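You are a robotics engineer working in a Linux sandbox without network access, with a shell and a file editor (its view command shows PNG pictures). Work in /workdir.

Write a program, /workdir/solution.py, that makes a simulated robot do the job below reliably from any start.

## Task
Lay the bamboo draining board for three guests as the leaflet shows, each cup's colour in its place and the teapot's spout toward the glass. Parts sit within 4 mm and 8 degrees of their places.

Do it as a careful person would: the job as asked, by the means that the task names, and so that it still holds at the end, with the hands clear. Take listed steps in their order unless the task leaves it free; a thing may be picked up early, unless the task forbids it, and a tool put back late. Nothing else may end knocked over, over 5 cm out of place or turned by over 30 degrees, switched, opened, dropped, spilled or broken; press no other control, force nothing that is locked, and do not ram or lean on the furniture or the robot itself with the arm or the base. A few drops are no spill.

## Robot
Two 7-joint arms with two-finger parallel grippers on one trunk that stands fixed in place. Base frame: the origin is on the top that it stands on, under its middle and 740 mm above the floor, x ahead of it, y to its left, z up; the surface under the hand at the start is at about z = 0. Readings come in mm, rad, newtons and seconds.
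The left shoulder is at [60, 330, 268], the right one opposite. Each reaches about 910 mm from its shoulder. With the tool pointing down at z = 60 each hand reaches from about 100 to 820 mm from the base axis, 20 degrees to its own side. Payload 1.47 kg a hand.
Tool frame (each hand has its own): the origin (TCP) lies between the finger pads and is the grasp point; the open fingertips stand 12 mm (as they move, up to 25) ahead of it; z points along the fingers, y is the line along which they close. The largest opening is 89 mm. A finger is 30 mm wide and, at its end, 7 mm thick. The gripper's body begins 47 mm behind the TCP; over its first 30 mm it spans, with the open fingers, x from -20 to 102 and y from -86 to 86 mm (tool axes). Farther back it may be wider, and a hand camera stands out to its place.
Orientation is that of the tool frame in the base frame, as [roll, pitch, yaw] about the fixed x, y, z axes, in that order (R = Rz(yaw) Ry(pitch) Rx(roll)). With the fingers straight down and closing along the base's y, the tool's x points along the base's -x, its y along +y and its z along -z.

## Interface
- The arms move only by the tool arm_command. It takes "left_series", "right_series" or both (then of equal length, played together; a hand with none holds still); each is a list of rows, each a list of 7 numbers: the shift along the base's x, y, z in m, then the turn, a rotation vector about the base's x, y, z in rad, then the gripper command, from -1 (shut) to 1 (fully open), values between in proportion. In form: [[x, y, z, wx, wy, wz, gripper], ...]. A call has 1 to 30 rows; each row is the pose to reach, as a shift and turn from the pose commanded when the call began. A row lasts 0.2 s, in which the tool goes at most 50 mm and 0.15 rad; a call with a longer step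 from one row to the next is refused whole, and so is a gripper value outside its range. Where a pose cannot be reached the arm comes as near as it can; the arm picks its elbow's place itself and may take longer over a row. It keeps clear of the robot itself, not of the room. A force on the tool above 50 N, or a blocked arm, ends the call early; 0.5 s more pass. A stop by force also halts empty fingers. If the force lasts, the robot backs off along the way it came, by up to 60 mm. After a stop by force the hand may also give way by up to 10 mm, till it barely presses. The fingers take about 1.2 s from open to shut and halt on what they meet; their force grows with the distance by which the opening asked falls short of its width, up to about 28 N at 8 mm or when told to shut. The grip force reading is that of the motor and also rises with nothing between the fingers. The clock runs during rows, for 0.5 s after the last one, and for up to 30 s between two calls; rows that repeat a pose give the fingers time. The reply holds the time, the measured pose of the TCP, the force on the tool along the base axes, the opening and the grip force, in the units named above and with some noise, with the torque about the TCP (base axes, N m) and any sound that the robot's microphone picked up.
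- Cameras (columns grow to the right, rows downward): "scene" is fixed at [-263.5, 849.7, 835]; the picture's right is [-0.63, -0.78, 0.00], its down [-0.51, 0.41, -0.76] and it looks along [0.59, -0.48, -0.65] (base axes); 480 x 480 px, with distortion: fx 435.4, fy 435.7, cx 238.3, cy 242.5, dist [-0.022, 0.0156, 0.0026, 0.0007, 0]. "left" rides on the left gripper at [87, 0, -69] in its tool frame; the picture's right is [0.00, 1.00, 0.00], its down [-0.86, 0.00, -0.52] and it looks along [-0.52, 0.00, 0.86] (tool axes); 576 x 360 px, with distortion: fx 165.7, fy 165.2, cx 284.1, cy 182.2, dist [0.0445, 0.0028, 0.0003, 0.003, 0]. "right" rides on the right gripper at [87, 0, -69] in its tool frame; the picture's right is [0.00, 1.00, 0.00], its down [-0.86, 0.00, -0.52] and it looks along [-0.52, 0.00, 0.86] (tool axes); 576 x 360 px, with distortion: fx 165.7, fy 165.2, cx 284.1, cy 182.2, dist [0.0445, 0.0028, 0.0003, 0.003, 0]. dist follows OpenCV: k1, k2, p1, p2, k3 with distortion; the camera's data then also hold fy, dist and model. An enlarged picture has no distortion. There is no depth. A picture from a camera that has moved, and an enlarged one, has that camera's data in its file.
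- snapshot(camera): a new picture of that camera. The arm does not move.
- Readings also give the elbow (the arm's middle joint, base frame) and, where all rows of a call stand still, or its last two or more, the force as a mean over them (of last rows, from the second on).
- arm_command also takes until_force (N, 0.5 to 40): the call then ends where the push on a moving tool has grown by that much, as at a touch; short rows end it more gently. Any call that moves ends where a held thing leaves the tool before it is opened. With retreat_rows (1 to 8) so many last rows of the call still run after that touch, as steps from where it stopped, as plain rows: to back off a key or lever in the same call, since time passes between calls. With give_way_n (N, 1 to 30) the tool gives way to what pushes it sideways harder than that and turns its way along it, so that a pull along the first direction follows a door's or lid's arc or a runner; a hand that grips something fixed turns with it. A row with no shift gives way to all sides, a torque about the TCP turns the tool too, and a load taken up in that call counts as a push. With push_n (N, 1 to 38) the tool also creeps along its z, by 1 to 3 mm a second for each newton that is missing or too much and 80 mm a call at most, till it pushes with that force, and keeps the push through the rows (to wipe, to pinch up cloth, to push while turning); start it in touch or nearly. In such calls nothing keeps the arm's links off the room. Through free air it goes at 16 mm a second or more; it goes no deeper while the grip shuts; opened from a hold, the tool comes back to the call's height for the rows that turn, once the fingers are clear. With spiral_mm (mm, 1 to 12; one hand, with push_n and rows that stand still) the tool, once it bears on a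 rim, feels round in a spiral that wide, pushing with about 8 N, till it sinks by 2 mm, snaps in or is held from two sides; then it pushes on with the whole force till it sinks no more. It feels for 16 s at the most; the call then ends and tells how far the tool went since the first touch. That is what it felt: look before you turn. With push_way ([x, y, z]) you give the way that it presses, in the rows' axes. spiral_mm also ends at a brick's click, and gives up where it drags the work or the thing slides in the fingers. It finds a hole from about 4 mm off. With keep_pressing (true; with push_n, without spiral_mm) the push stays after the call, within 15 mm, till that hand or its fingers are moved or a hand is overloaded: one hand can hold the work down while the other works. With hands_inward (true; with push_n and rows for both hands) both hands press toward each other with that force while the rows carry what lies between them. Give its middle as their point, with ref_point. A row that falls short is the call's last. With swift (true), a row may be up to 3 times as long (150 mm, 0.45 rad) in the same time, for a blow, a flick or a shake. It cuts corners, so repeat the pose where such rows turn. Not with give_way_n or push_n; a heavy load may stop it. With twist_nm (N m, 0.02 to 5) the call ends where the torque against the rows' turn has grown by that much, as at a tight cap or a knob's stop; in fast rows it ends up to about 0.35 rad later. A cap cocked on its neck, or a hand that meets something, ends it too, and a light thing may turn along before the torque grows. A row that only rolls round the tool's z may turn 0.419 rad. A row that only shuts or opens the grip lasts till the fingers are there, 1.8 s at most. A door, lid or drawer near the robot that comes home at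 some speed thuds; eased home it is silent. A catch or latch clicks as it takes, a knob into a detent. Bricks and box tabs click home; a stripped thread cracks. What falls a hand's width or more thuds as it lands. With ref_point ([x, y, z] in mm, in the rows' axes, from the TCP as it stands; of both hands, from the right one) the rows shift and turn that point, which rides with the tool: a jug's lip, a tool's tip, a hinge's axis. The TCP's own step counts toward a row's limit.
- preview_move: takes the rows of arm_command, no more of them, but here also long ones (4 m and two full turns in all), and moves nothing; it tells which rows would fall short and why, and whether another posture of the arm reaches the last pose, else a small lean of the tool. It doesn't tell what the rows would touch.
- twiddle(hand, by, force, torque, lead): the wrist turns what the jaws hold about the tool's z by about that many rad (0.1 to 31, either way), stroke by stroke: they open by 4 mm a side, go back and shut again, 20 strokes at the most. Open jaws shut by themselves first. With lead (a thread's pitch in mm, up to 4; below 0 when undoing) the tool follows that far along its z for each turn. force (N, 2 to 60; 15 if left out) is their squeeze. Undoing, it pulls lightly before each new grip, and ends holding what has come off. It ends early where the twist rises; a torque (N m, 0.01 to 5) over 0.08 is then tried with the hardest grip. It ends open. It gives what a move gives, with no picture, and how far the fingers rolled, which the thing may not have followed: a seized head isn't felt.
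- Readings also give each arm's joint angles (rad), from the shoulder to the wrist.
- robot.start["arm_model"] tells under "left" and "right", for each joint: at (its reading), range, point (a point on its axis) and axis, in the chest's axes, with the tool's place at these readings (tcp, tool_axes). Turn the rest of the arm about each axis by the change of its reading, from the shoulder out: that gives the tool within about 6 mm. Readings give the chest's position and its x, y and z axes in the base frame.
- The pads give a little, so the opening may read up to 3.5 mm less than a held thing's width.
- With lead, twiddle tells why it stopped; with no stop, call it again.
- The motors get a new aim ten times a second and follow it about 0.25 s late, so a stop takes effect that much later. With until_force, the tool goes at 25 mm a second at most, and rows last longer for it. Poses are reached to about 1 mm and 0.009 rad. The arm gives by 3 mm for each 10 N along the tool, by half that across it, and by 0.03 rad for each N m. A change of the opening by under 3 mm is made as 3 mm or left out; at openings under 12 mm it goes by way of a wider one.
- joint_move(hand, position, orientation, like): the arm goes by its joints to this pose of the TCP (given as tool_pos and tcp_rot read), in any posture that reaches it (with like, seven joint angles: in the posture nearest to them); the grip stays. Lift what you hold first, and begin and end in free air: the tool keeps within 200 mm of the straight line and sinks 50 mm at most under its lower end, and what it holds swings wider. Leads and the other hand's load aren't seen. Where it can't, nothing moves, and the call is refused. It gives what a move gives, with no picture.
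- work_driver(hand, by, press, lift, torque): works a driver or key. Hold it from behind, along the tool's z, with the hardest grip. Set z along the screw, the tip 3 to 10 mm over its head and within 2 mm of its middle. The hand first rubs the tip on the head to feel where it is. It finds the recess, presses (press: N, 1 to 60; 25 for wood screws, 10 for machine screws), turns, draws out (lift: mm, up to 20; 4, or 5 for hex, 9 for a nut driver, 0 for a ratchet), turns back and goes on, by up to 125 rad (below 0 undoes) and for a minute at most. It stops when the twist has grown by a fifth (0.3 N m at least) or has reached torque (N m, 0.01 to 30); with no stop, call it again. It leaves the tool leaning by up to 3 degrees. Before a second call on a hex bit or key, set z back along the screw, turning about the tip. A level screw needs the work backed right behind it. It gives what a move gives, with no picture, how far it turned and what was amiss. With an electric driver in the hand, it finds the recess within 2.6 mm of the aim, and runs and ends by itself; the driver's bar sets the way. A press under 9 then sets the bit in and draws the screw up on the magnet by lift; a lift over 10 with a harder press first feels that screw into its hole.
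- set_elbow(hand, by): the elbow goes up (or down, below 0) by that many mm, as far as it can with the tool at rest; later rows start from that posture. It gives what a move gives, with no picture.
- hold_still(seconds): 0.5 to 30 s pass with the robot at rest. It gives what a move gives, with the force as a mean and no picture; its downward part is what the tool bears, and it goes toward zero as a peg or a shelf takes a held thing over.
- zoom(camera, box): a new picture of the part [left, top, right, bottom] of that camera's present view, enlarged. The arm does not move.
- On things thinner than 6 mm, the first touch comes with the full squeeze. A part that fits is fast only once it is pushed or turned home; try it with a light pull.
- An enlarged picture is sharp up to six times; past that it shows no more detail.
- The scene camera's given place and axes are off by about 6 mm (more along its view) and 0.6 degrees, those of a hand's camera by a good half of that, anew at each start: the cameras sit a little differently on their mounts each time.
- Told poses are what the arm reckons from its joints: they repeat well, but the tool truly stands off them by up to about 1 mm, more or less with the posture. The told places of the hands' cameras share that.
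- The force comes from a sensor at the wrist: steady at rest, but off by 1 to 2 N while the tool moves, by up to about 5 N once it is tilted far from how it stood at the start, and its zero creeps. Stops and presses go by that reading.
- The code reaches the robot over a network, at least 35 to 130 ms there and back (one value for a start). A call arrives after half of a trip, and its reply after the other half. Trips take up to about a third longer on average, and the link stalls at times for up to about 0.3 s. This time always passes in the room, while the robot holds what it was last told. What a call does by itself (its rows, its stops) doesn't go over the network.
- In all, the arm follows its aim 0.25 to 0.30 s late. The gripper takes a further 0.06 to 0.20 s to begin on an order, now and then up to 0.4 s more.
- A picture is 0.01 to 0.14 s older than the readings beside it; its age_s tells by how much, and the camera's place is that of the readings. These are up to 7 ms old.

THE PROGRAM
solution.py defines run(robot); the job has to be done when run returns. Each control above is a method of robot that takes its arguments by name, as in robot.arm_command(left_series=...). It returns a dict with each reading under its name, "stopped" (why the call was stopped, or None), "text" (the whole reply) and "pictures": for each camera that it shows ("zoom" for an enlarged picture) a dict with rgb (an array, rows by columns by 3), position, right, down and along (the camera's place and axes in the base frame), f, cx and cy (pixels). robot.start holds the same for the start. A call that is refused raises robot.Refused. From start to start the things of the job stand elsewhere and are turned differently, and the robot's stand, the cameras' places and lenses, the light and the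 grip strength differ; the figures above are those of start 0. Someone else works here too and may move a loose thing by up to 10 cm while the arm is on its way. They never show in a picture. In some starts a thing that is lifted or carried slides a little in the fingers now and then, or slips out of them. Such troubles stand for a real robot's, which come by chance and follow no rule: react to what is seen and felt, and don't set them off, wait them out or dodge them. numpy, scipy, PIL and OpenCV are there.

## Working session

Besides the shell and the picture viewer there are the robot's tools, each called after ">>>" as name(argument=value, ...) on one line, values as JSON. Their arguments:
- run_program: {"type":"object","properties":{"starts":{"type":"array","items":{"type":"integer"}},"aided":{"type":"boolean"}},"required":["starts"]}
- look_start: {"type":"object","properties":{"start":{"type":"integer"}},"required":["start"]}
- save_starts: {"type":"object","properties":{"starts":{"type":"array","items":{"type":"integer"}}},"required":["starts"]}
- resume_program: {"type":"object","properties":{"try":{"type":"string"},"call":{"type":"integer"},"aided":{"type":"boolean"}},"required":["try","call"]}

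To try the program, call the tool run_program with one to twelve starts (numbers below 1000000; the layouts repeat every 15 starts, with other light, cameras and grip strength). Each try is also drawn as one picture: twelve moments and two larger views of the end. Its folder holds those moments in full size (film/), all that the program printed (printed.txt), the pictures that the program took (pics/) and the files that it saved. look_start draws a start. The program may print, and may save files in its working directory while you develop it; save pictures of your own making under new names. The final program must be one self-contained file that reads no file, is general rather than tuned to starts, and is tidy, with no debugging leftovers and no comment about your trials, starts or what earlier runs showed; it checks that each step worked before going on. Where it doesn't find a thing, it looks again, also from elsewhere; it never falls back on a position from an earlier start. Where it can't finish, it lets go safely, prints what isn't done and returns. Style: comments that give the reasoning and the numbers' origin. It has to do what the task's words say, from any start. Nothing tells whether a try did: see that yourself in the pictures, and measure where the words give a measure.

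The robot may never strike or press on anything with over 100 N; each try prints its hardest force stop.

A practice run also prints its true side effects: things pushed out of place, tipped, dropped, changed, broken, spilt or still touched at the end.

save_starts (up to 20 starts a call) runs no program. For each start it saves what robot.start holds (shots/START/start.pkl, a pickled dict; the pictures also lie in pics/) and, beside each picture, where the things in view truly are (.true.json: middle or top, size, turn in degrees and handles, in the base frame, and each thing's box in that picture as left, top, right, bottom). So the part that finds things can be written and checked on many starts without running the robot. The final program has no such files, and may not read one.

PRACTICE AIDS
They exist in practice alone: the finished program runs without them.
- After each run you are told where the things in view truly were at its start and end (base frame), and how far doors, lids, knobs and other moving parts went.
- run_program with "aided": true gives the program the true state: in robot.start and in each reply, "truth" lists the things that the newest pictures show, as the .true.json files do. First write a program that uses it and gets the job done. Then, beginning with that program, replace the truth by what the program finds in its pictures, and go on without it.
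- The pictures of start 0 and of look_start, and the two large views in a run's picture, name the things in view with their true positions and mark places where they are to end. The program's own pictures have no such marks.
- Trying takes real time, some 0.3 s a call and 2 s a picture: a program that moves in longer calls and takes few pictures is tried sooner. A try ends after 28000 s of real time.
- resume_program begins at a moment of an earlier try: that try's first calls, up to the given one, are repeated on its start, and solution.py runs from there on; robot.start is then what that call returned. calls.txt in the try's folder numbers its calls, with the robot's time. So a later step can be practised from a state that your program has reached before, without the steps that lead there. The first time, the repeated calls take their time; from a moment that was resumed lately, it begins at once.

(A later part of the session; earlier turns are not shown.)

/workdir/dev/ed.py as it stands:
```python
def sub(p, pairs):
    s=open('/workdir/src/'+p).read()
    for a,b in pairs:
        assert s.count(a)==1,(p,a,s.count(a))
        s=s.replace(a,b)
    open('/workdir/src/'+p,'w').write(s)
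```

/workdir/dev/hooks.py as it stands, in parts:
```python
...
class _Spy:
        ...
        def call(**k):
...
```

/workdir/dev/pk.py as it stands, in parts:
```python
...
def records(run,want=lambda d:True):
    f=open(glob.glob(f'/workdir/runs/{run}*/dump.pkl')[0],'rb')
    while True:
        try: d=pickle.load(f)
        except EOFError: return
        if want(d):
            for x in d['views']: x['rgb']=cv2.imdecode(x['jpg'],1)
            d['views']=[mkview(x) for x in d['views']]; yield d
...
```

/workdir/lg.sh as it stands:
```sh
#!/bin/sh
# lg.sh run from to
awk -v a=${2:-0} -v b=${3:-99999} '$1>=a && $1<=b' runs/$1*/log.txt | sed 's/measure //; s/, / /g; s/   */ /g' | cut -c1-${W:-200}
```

>>> run_program(starts=[60,61,62,64,65,66,67,70,71,72,73,74], aided=true)

```text
start 60: the program ran to its end; ended at 137 s after 139 calls; force stops 0; side effects: none; picture: runs/016_start60/film.png
truly, at the start (base frame, mm): bamboo draining board middle [291.0, 266.0, 18.0], turned -81.0 degrees; oblong coaster middle [264.0, 531.0, 9.0], turned 92.0 degrees; green aroma cup middle [479.0, 147.0, 25.0], turned 91.0 degrees; green tasting cup middle [451.0, 22.0, 16.0], turned -96.0 degrees; oblong coaster middle [349.0, 535.0, 9.0], turned -91.0 degrees; white aroma cup middle [308.0, -218.0, 25.0], turned 62.0 degrees; white tasting cup middle [526.0, -183.0, 16.0], turned 118.0 degrees; oblong coaster middle [456.0, 538.0, 9.0], turned -142.0 degrees; blue aroma cup middle [373.0, -5.0, 25.0], turned -133.0 degrees; blue tasting cup middle [554.0, -80.0, 16.0], turned -118.0 degrees; stone pot rest middle [326.0, 665.0, 9.0], turned 91.0 degrees; small clay teapot middle [429.0, 771.0, 25.0], turned -140.0 degrees; small clay lid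 middle [559.0, 573.0, 15.0], turned -71.0 degrees; glass sharing cup middle [398.0, -118.0, 33.0], turned 122.0 degrees; steel leaf sieve middle [129.0, -67.0, 13.0], turned -58.0 degrees; black leaf jar middle [535.0, 39.0, 37.0], turned -3.0 degrees
truly, at the end (base frame, mm): bamboo draining board middle [291.0, 266.0, 18.0], turned -81.0 degrees; oblong coaster middle [264.0, 531.0, 9.0], turned 92.0 degrees; green aroma cup middle [479.0, 147.0, 25.0], turned 91.0 degrees; green tasting cup middle [451.0, 22.0, 16.0], turned -96.0 degrees; oblong coaster middle [349.0, 535.0, 9.0], turned -91.0 degrees; white aroma cup middle [308.0, -218.0, 25.0], turned 62.0 degrees; white tasting cup middle [526.0, -183.0, 16.0], turned 118.0 degrees; oblong coaster middle [456.0, 538.0, 9.0], turned -142.0 degrees; blue aroma cup middle [373.0, -5.0, 25.0], turned -133.0 degrees; blue tasting cup middle [554.0, -80.0, 16.0], turned -118.0 degrees; stone pot rest middle [326.0, 665.0, 9.0], turned 91.0 degrees; small clay teapot middle [429.0, 771.0, 25.0], turned -140.0 degrees; small clay lid middle [559.0, 573.0, 15.0], turned -71.0 degrees; glass sharing cup middle [398.0, -118.0, 33.0], turned 122.0 degrees; steel leaf sieve middle [129.0, -67.0, 13.0], turned -58.0 degrees; black leaf jar middle [535.0, 39.0, 37.0], turned -3.0 degrees
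the right arm finds no way
Not done: leaf jar, pot rest, glass, teapot, sieve, lid, green cups' coaster, white cups' coaster, blue cups' coaster, green aroma cup, white aroma cup, blue aroma cup, green tasting cup, white tasting cup, blue tasting cup

start 61: the program ran to its end; ended at 900 s after 705 calls; force stops 0; side effects: none; picture: runs/016_start61/film.png
truly, at the start (base frame, mm): bamboo draining board middle [320.0, 60.0, 18.0], turned -90.0 degrees; green aroma cup middle [471.0, -262.0, 25.0], turned 25.0 degrees; green tasting cup middle [466.0, -190.0, 16.0], turned 1.0 degrees; oblong coaster middle [460.0, 295.0, 9.0], turned -174.0 degrees; white tasting cup middle [359.0, -417.0, 16.0], turned -54.0 degrees; blue aroma cup middle [535.0, -233.0, 25.0], turned -10.0 degrees; blue tasting cup middle [382.0, -257.0, 16.0], turned 94.0 degrees; stone pot rest middle [629.0, 405.0, 9.0], turned -143.0 degrees; small clay teapot middle [480.0, 579.0, 25.0], turned 22.0 degrees; small clay lid middle [519.0, 403.0, 15.0], turned -159.0 degrees; glass sharing cup middle [253.0, -264.0, 33.0], turned -45.0 degrees; steel leaf sieve middle [555.0, -331.0, 13.0], turned -170.0 degrees; black leaf jar middle [480.0, -100.0, 37.0], turned 171.0 degrees; leaflet middle [636.0, 112.0, 133.0], turned -92.0 degrees
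truly, at the end (base frame, mm): bamboo draining board middle [320.0, 60.0, 18.0], turned -90.0 degrees; oblong coaster middle [253.0, -54.0, 38.0], turned 90.0 degrees; green aroma cup middle [256.0, 199.0, 66.0], turned 55.0 degrees; green tasting cup middle [255.0, 147.0, 57.0], turned 60.0 degrees; oblong coaster middle [255.0, 173.0, 38.0], turned 90.0 degrees; white aroma cup middle [255.0, 86.0, 66.0], turned 53.0 degrees; white tasting cup middle [255.0, 34.0, 57.0], turned 35.0 degrees; oblong coaster middle [255.0, 60.0, 38.0], turned -90.0 degrees; blue aroma cup middle [253.0, -28.0, 66.0], turned 35.0 degrees; blue tasting cup middle [254.0, -81.0, 57.0], turned 79.0 degrees; stone pot rest middle [369.0, 60.0, 38.0], turned 127.0 degrees; small clay teapot middle [369.0, 61.0, 67.0], turned -90.0 degrees; small clay lid middle [370.0, 59.0, 100.0], turned 142.0 degrees; glass sharing cup middle [368.0, -58.0, 62.0], turned -90.0 degrees; steel leaf sieve middle [368.0, -59.0, 92.0], turned -125.0 degrees; black leaf jar middle [367.0, 178.0, 66.0], turned 171.0 degrees
the green cups' coaster is not where it was
The board is laid.

start 62: the simulator could not run this start; take another

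start 64: the program did not end by itself; ended at 92 s after 137 calls; force stops 0; side effects: none; picture: runs/016_start64/film.png
truly, at the start (base frame, mm): bamboo draining board middle [320.0, -90.0, 18.0], turned -90.0 degrees; oblong coaster middle [112.0, 142.0, 9.0], turned -130.0 degrees; green aroma cup middle [485.0, -256.0, 25.0], turned -134.0 degrees; green tasting cup middle [238.0, -346.0, 16.0], turned -160.0 degrees; oblong coaster middle [434.0, 194.0, 9.0], turned -114.0 degrees; white aroma cup middle [493.0, -190.0, 25.0], turned -146.0 degrees; white tasting cup middle [251.0, -553.0, 16.0], turned -7.0 degrees; oblong coaster middle [196.0, 287.0, 9.0], turned 96.0 degrees; blue aroma cup middle [493.0, -332.0, 25.0], turned -152.0 degrees; blue tasting cup middle [366.0, -411.0, 16.0], turned -163.0 degrees; stone pot rest middle [113.0, -25.0, 9.0], turned -5.0 degrees; small clay teapot middle [576.0, 241.0, 25.0], turned 68.0 degrees; small clay lid middle [374.0, 334.0, 15.0], turned -125.0 degrees; glass sharing cup middle [157.0, -432.0, 33.0], turned 90.0 degrees; steel leaf sieve middle [384.0, -559.0, 13.0], turned 57.0 degrees; black leaf jar middle [508.0, -479.0, 37.0], turned 14.0 degrees
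truly, at the end (base frame, mm): bamboo draining board middle [320.0, -90.0, 18.0], turned -90.0 degrees; oblong coaster middle [112.0, 142.0, 9.0], turned -130.0 degrees; green aroma cup middle [485.0, -256.0, 25.0], turned -134.0 degrees; green tasting cup middle [238.0, -346.0, 16.0], turned -160.0 degrees; oblong coaster middle [434.0, 194.0, 9.0], turned -114.0 degrees; white aroma cup middle [493.0, -190.0, 25.0], turned -146.0 degrees; white tasting cup middle [251.0, -553.0, 16.0], turned -7.0 degrees; blue aroma cup middle [493.0, -332.0, 25.0], turned -152.0 degrees; blue tasting cup middle [366.0, -411.0, 16.0], turned -163.0 degrees; stone pot rest middle [113.0, -25.0, 9.0], turned -5.0 degrees; small clay teapot middle [576.0, 241.0, 25.0], turned 68.0 degrees; small clay lid middle [374.0, 334.0, 15.0], turned -125.0 degrees; glass sharing cup middle [157.0, -432.0, 33.0], turned 90.0 degrees; steel leaf sieve middle [384.0, -559.0, 13.0], turned 57.0 degrees; black leaf jar middle [508.0, -479.0, 37.0], turned 14.0 degrees; leaflet middle [638.0, -80.0, 133.0], turned -91.0 degrees

start 65: the simulator could not run this start; take another

start 66: the program ran to its end; ended at 898 s after 716 calls; force stops 0; side effects: none; picture: runs/016_start66/film.png
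truly, at the start (base frame, mm): bamboo draining board middle [288.0, 43.0, 18.0], turned -90.0 degrees; oblong coaster middle [265.0, 322.0, 9.0], turned 49.0 degrees; green aroma cup middle [493.0, -251.0, 25.0], turned -164.0 degrees; green tasting cup middle [455.0, -128.0, 16.0], turned 113.0 degrees; oblong coaster middle [473.0, 221.0, 9.0], turned 67.0 degrees; white aroma cup middle [682.0, -194.0, 25.0], turned 83.0 degrees; white tasting cup middle [294.0, -195.0, 16.0], turned -144.0 degrees; oblong coaster middle [365.0, 434.0, 9.0], turned -82.0 degrees; blue aroma cup middle [231.0, -319.0, 25.0], turned -164.0 degrees; blue tasting cup middle [465.0, -387.0, 16.0], turned -102.0 degrees; small clay teapot middle [662.0, 440.0, 25.0], turned -129.0 degrees; small clay lid middle [547.0, 338.0, 15.0], turned 111.0 degrees; glass sharing cup middle [207.0, -434.0, 33.0], turned 1.0 degrees; steel leaf sieve middle [131.0, -200.0, 13.0], turned 62.0 degrees; black leaf jar middle [484.0, 6.0, 37.0], turned 84.0 degrees; leaflet middle [644.0, 60.0, 133.0], turned -90.0 degrees
truly, at the end (base frame, mm): bamboo draining board middle [288.0, 43.0, 18.0], turned -90.0 degrees; oblong coaster middle [221.0, -70.0, 38.0], turned 90.0 degrees; green aroma cup middle [222.0, 183.0, 66.0], turned -104.0 degrees; green tasting cup middle [222.0, 131.0, 57.0], turned 153.0 degrees; oblong coaster middle [222.0, 156.0, 38.0], turned 90.0 degrees; white aroma cup middle [223.0, 70.0, 66.0], turned -136.0 degrees; white tasting cup middle [224.0, 17.0, 57.0], turned -159.0 degrees; oblong coaster middle [223.0, 43.0, 38.0], turned 90.0 degrees; blue aroma cup middle [221.0, -43.0, 66.0], turned -105.0 degrees; blue tasting cup middle [220.0, -95.0, 57.0], turned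 -12.0 degrees; stone pot rest middle [336.0, 43.0, 38.0], turned -79.0 degrees; small clay teapot middle [336.0, 44.0, 67.0], turned -90.0 degrees; small clay lid middle [337.0, 42.0, 100.0], turned 66.0 degrees; glass sharing cup middle [336.0, -75.0, 62.0], turned 76.0 degrees; steel leaf sieve middle [335.0, -76.0, 92.0], turned 47.0 degrees; black leaf jar middle [336.0, 160.0, 66.0], turned 98.0 degrees
The board is laid.

start 67: the program ran to its end; ended at 1058 s after 838 calls; force stops 0; side effects: none; picture: runs/016_start67/film.png
truly, at the start (base frame, mm): bamboo draining board middle [316.0, 276.0, 18.0], turned -90.0 degrees; oblong coaster middle [191.0, 553.0, 9.0], turned -152.0 degrees; green aroma cup middle [216.0, 55.0, 25.0], turned -41.0 degrees; green tasting cup middle [124.0, 81.0, 16.0], turned -159.0 degrees; oblong coaster middle [320.0, 543.0, 9.0], turned -86.0 degrees; white aroma cup middle [482.0, 59.0, 25.0], turned -45.0 degrees; white tasting cup middle [337.0, -109.0, 16.0], turned 42.0 degrees; oblong coaster middle [676.0, 559.0, 9.0], turned 90.0 degrees; blue aroma cup middle [463.0, -14.0, 25.0], turned -111.0 degrees; blue tasting cup middle [519.0, -147.0, 16.0], turned -67.0 degrees; stone pot rest middle [491.0, 425.0, 9.0], turned -79.0 degrees; small clay teapot middle [454.0, 649.0, 25.0], turned -113.0 degrees; small clay lid middle [120.0, 655.0, 15.0], turned -146.0 degrees; glass sharing cup middle [280.0, -273.0, 33.0], turned -43.0 degrees; steel leaf sieve middle [408.0, -215.0, 13.0], turned -22.0 degrees; black leaf jar middle [352.0, 1.0, 37.0], turned 119.0 degrees
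truly, at the end (base frame, mm): bamboo draining board middle [316.0, 276.0, 18.0], turned -90.0 degrees; oblong coaster middle [250.0, 389.0, 38.0], turned -90.0 degrees; green aroma cup middle [250.0, 415.0, 66.0], turned 64.0 degrees; green tasting cup middle [250.0, 363.0, 57.0], turned -83.0 degrees; oblong coaster middle [250.0, 275.0, 38.0], turned 90.0 degrees; white aroma cup middle [250.0, 302.0, 66.0], turned 7.0 degrees; white tasting cup middle [250.0, 249.0, 57.0], turned -63.0 degrees; oblong coaster middle [251.0, 162.0, 38.0], turned -90.0 degrees; blue aroma cup middle [251.0, 188.0, 66.0], turned -82.0 degrees; blue tasting cup middle [251.0, 136.0, 57.0], turned -6.0 degrees; stone pot rest middle [365.0, 276.0, 38.0], turned -139.0 degrees; small clay teapot middle [364.0, 276.0, 67.0], turned -90.0 degrees; small clay lid middle [366.0, 275.0, 100.0], turned 124.0 degrees; glass sharing cup middle [365.0, 158.0, 62.0], turned 3.0 degrees; steel leaf sieve middle [366.0, 157.0, 92.0], turned 9.0 degrees; black leaf jar middle [364.0, 394.0, 66.0], turned 179.0 degrees
the green cups' coaster has slipped
the green cups' coaster has slipped
The board is laid.

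start 70: the simulator could not run this start; take another

start 71: the simulator could not run this start; take another

start 72: the simulator could not run this start; take another

start 73: the simulator could not run this start; take another

start 74: the simulator could not run this start; take another
```

```bash
cd /workdir; ls runs | tail -12; free -m; W=220 ./lg.sh 016_start60 | tail -8; echo; W=220 ./lg.sh 016_start64 | tail -4; cat runs/016_start64/printed.txt | tail; tail -n1 runs/016_*/log.txt
```

```text
016_start60
016_start61
016_start62
016_start64
016_start65
016_start66
016_start67
016_start70
016_start71
016_start72
016_start73
016_start74
               total        used        free      shared  buff/cache   available
Mem:            3984         372        3362          13         479        3612
Swap:              0           0           0
 72.3 travel right [[531.6 0.99 300.0 2.1 0.0] [531.6 0.99 300.0 0.0 0.0]]
 77.4 travel right [[531.6 0.99 300.0 0.0 0.0] [531.6 0.99 300.0 -2.1 0.0]]
 85.9 travel right [[531.6 0.99 300.0 -2.1 0.0] [560.0 1.2 180.0 -2.1 0.0]]
 123.1 travel right [[560.0 1.2 180.0 -2.1 0.0] [560.0 1.2 180.0 0.0 0.0]]
 128.2 travel right [[560.0 1.2 180.0 0.0 0.0] [560.0 1.2 180.0 2.1 0.0]]
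 128.2 REFUSED joint_move it found no way there; nothing moved {'position': [263.1 191.91 180.0] 'orientation': [3.14 0.0 -2.98]}
 128.2 travel right [[560.0 1.2 180.0 0.0 0.0] [330.0 -0.9 450.0 0.0 0.0]]
 137.3 real 661.38 cpu 46.01

 84.2 travel right [[353.43 0.74 180.0 -2.1 0.0] [353.43 0.74 180.0 0.0 0.0]]
 88.1 travel right [[353.43 0.74 180.0 0.0 0.0] [353.43 0.74 180.0 2.1 0.0]]
 92.1 mount [-0.83 -0.36 -1.25] [4.89 -4.28 1.02] [319.48 -89.94 -0.0] -89.96 0.95
 92.1 leaflet [542.87 -78.03 0.0] 0.85
==> runs/016_start60/log.txt <==
 137.3 real 661.38 cpu 46.01

==> runs/016_start61/log.txt <==
 900.2 real 1465.03 cpu 162.29

==> runs/016_start62/log.txt <==
  97.2    leaflet [538.13, -219.64, 0.0] 0.85

==> runs/016_start64/log.txt <==
  92.1    leaflet [542.87, -78.03, 0.0] 0.85

==> runs/016_start65/log.txt <==
  89.7    leaflet [548.81, -139.89, 0.0] 0.91

==> runs/016_start66/log.txt <==
 897.6 real 1458.4 cpu 146.83

==> runs/016_start67/log.txt <==
1057.9 real 1640.84 cpu 192.55

==> runs/016_start70/log.txt <==
 103.0    leaflet [551.07, 19.46, 0.0] 0.91

==> runs/016_start71/log.txt <==
  97.7    leaflet [550.07, 160.12, 0.0] 0.84

==> runs/016_start72/log.txt <==
 107.1    leaflet [533.36, 293.04, -0.0] 0.81

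==> runs/016_start73/log.txt <==
  96.5    leaflet [545.15, 57.96, 0.0] 0.85

==> runs/016_start74/log.txt <==
  98.5    leaflet [548.63, 160.05, 0.0] 0.84
```

```bash
cd /workdir && W=150 ./lg.sh 016_start67 600 660 | grep -v -E "inspect|board moved" | tail -22; grep -h " plan " runs/016_start6[167]/log.txt | awk '{print $1}' | tr '\n' ' '
```

```text
 613.4 travel left [[330.0 -0.18 170.0 2.1 0.0] [263.1 1.03 118.32 -0.53 0.35]]
 623.0 118 white cups' coaster moved [-0.13 1.49 -0.0] tilt 0.0 yaw -0.05 sup 0.88 seen 0.32 err [-0.9 0.8 -0.5] ttilt 0
 623.0 119 green cups' coaster moved [0.5 0.75 -0.0] tilt 0.0 yaw 0.02 sup 0.75 seen 1.0 err [-0.6 0.4 -0.5] ttilt 0
 626.7 120 green cups' coaster moved [0.37 0.1 -0.04] tilt 0.0 yaw -0.08 sup 0.54 seen 1.0 err [-0.2 0.5 -0.5] ttilt 0
 628.7 121 green cups' coaster moved [-0.23 0.02 -0.35] tilt 0.0 yaw -0.24 sup 0.54 seen 1.0 err [-0.5 0.5 -0.9] ttilt 0
 631.2 gripped 52.1 offset [10.45 0.26 33.33]
 631.2 122 green cups' coaster moved [0.07 0.43 0.08] tilt 0.44 yaw 0.67 sup 0.49 seen 0.8 err [-0.4 0.0 -0.8] ttilt 0
 631.2 hold 52.1 [10.67 -0.08 33.16]
 633.5 123 green cups' coaster moved [-0.73 -0.04 -0.33] tilt 0.4 yaw -0.15 sup 0.51 seen 0.81 err [-1.2 -0.0 -0.8] ttilt 0
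 633.5 hold 52.1 [10.16 -0.39 33.7]
 633.5 travel left [[264.27 1.03 84.28 -0.53 0.35] [198.83 0.31 130.06 1.27 0.35]]
 638.2 124 green cups' coaster moved [-0.83 1.49 0.18] tilt 0.2 yaw -0.03 sup 0.72 seen 0.82 err [-1.5 0.1 -0.6] ttilt 0
 638.2 hold 52.1 [11.51 -1.22 33.03]
 643.4 127 green cups' coaster moved [0.32 -0.13 -0.39] tilt 0.34 yaw 0.01 sup 0.77 seen 0.81 err [-0.6 0.1 -0.6] ttilt 0
 643.4 hold 52.1 [11.52 -0.9 33.44]
 645.7 over [0.22 -0.42 8.26] tool err [-0.23 -0.13 0.25]
 648.0 down [-0.48 0.31 -0.44] True
 650.4 130 green cups' coaster moved [0.09 0.39 0.75] tilt 0.22 yaw -0.04 sup 0.76 seen 1.0 err [-1.0 -0.0 -0.4] ttilt 0
 650.4 left [-0.87 0.4 0.0] home True
 650.4 white cups' coaster plan 2.42 left [335.72 0.69 34.32 0.95 0.35] None
 650.4 travel left [[199.04 0.3 117.6 1.27 0.35] [335.72 0.69 117.6 0.95 0.35]]
 657.7 132 white cups' coaster moved [0.67 0.37 -0.0] tilt 0.0 yaw -0.09 sup 0.76 seen 1.0 err [-0.1 -0.3 -0.5] ttilt 0
131.3 210.3 253.4 291.1 359.1 410.1 460.0 473.5 511.3 549.9 595.7 634.1 684.6 724.8 762.4 799.9 133.0 199.7 245.3 296.6 361.9 412.6 459.0 506.5 554.2 605.9 644.9 689.9 727.7 763.1 812.1 137.8 215.9 249.7 292.9 360.7 408.8 450.2 531.4 613.4 650.4 685.4 738.1 775.6 813.3 858.9 906.9 954.0 
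```

```bash
cd /workdir
for s in 61 66 67; do grep gripped runs/016_start$s/log.txt | awk '{printf "%s ", $3}'; echo; done; python3 - <<'E'
import sys; sys.path.insert(0,'dev')
from pk import *
for d in records('013_start16',lambda d:d['n']>37 and d['kind']=='find'):
    print(d['n'],len(d['views']),np.round(d['area']),d['views'][0].rgb.shape,[ (t['centre'],t['tilt'],t['yaw'],t['foot_top_z']) for t in d['truth'] if 'glass' in t['name']], np.mean([v.tool[:3,3] for v in d['views']],0).round())
E
```

```text
48.3 57.5 56.1 58.0 58.0 14.1 52.1 52.1 52.1 31.9 31.9 32.3 47.2 48.1 48.3 
49.5 58.1 58.1 58.1 58.9 14.0 51.9 51.9 51.9 32.4 32.0 31.6 48.4 48.4 48.4 
50.5 57.8 58.1 58.1 58.4 13.9 52.1 52.1 52.1 52.1 52.1 32.3 32.3 32.0 48.5 48.5 47.9 
38 18 [   0.  553. -562.   38.] (358, 576, 3) [([240.0, -195.0, 30.0], 82, -1.0, [-14.0, 75.0])] [ 372. -220.  300.]
42 18 [  30.  760. -612.  211.] (358, 576, 3) [([240.0, -195.0, 30.0], 82, -1.0, [-14.0, 75.0])] [ 480. -239.  300.]
43 18 [ 30. 760. -89. 728.] (358, 576, 3) [([240.0, -195.0, 30.0], 82, -1.0, [-14.0, 75.0])] [480. 361. 300.]
44 18 [   0.  650. -389.  511.] (358, 576, 3) [([240.0, -195.0, 30.0], 82, -1.0, [-14.0, 75.0])] [201.  61. 300.]
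50 4 [ 364.  644. -427. -147.] (358, 576, 3) [([240.0, -195.0, 30.0], 82, -1.0, [-14.0, 75.0])] [ 504. -287.  148.]
51 18 [ 254.  754. -537.  -37.] (358, 576, 3) [([240.0, -195.0, 30.0], 82, -1.0, [-14.0, 75.0])] [ 504. -287.  300.]
52 18 [  30.  760. -612.  211.] (358, 576, 3) [([240.0, -195.0, 30.0], 82, -1.0, [-14.0, 75.0])] [ 480. -239.  300.]
53 18 [ 30. 760. -89. 728.] (358, 576, 3) [([240.0, -195.0, 30.0], 82, -1.0, [-14.0, 75.0])] [480. 361. 300.]
54 18 [   0.  650. -389.  511.] (358, 576, 3) [([240.0, -195.0, 30.0], 82, -1.0, [-14.0, 75.0])] [200.  61. 300.]
60 4 [ 363.  643. -427. -147.] (358, 576, 3) [([240.0, -195.0, 30.0], 82, -1.0, [-14.0, 75.0])] [ 503. -287.  148.]
61 18 [ 253.  753. -537.  -37.] (358, 576, 3) [([240.0, -195.0, 30.0], 82, -1.0, [-14.0, 75.0])] [ 503. -287.  300.]
```

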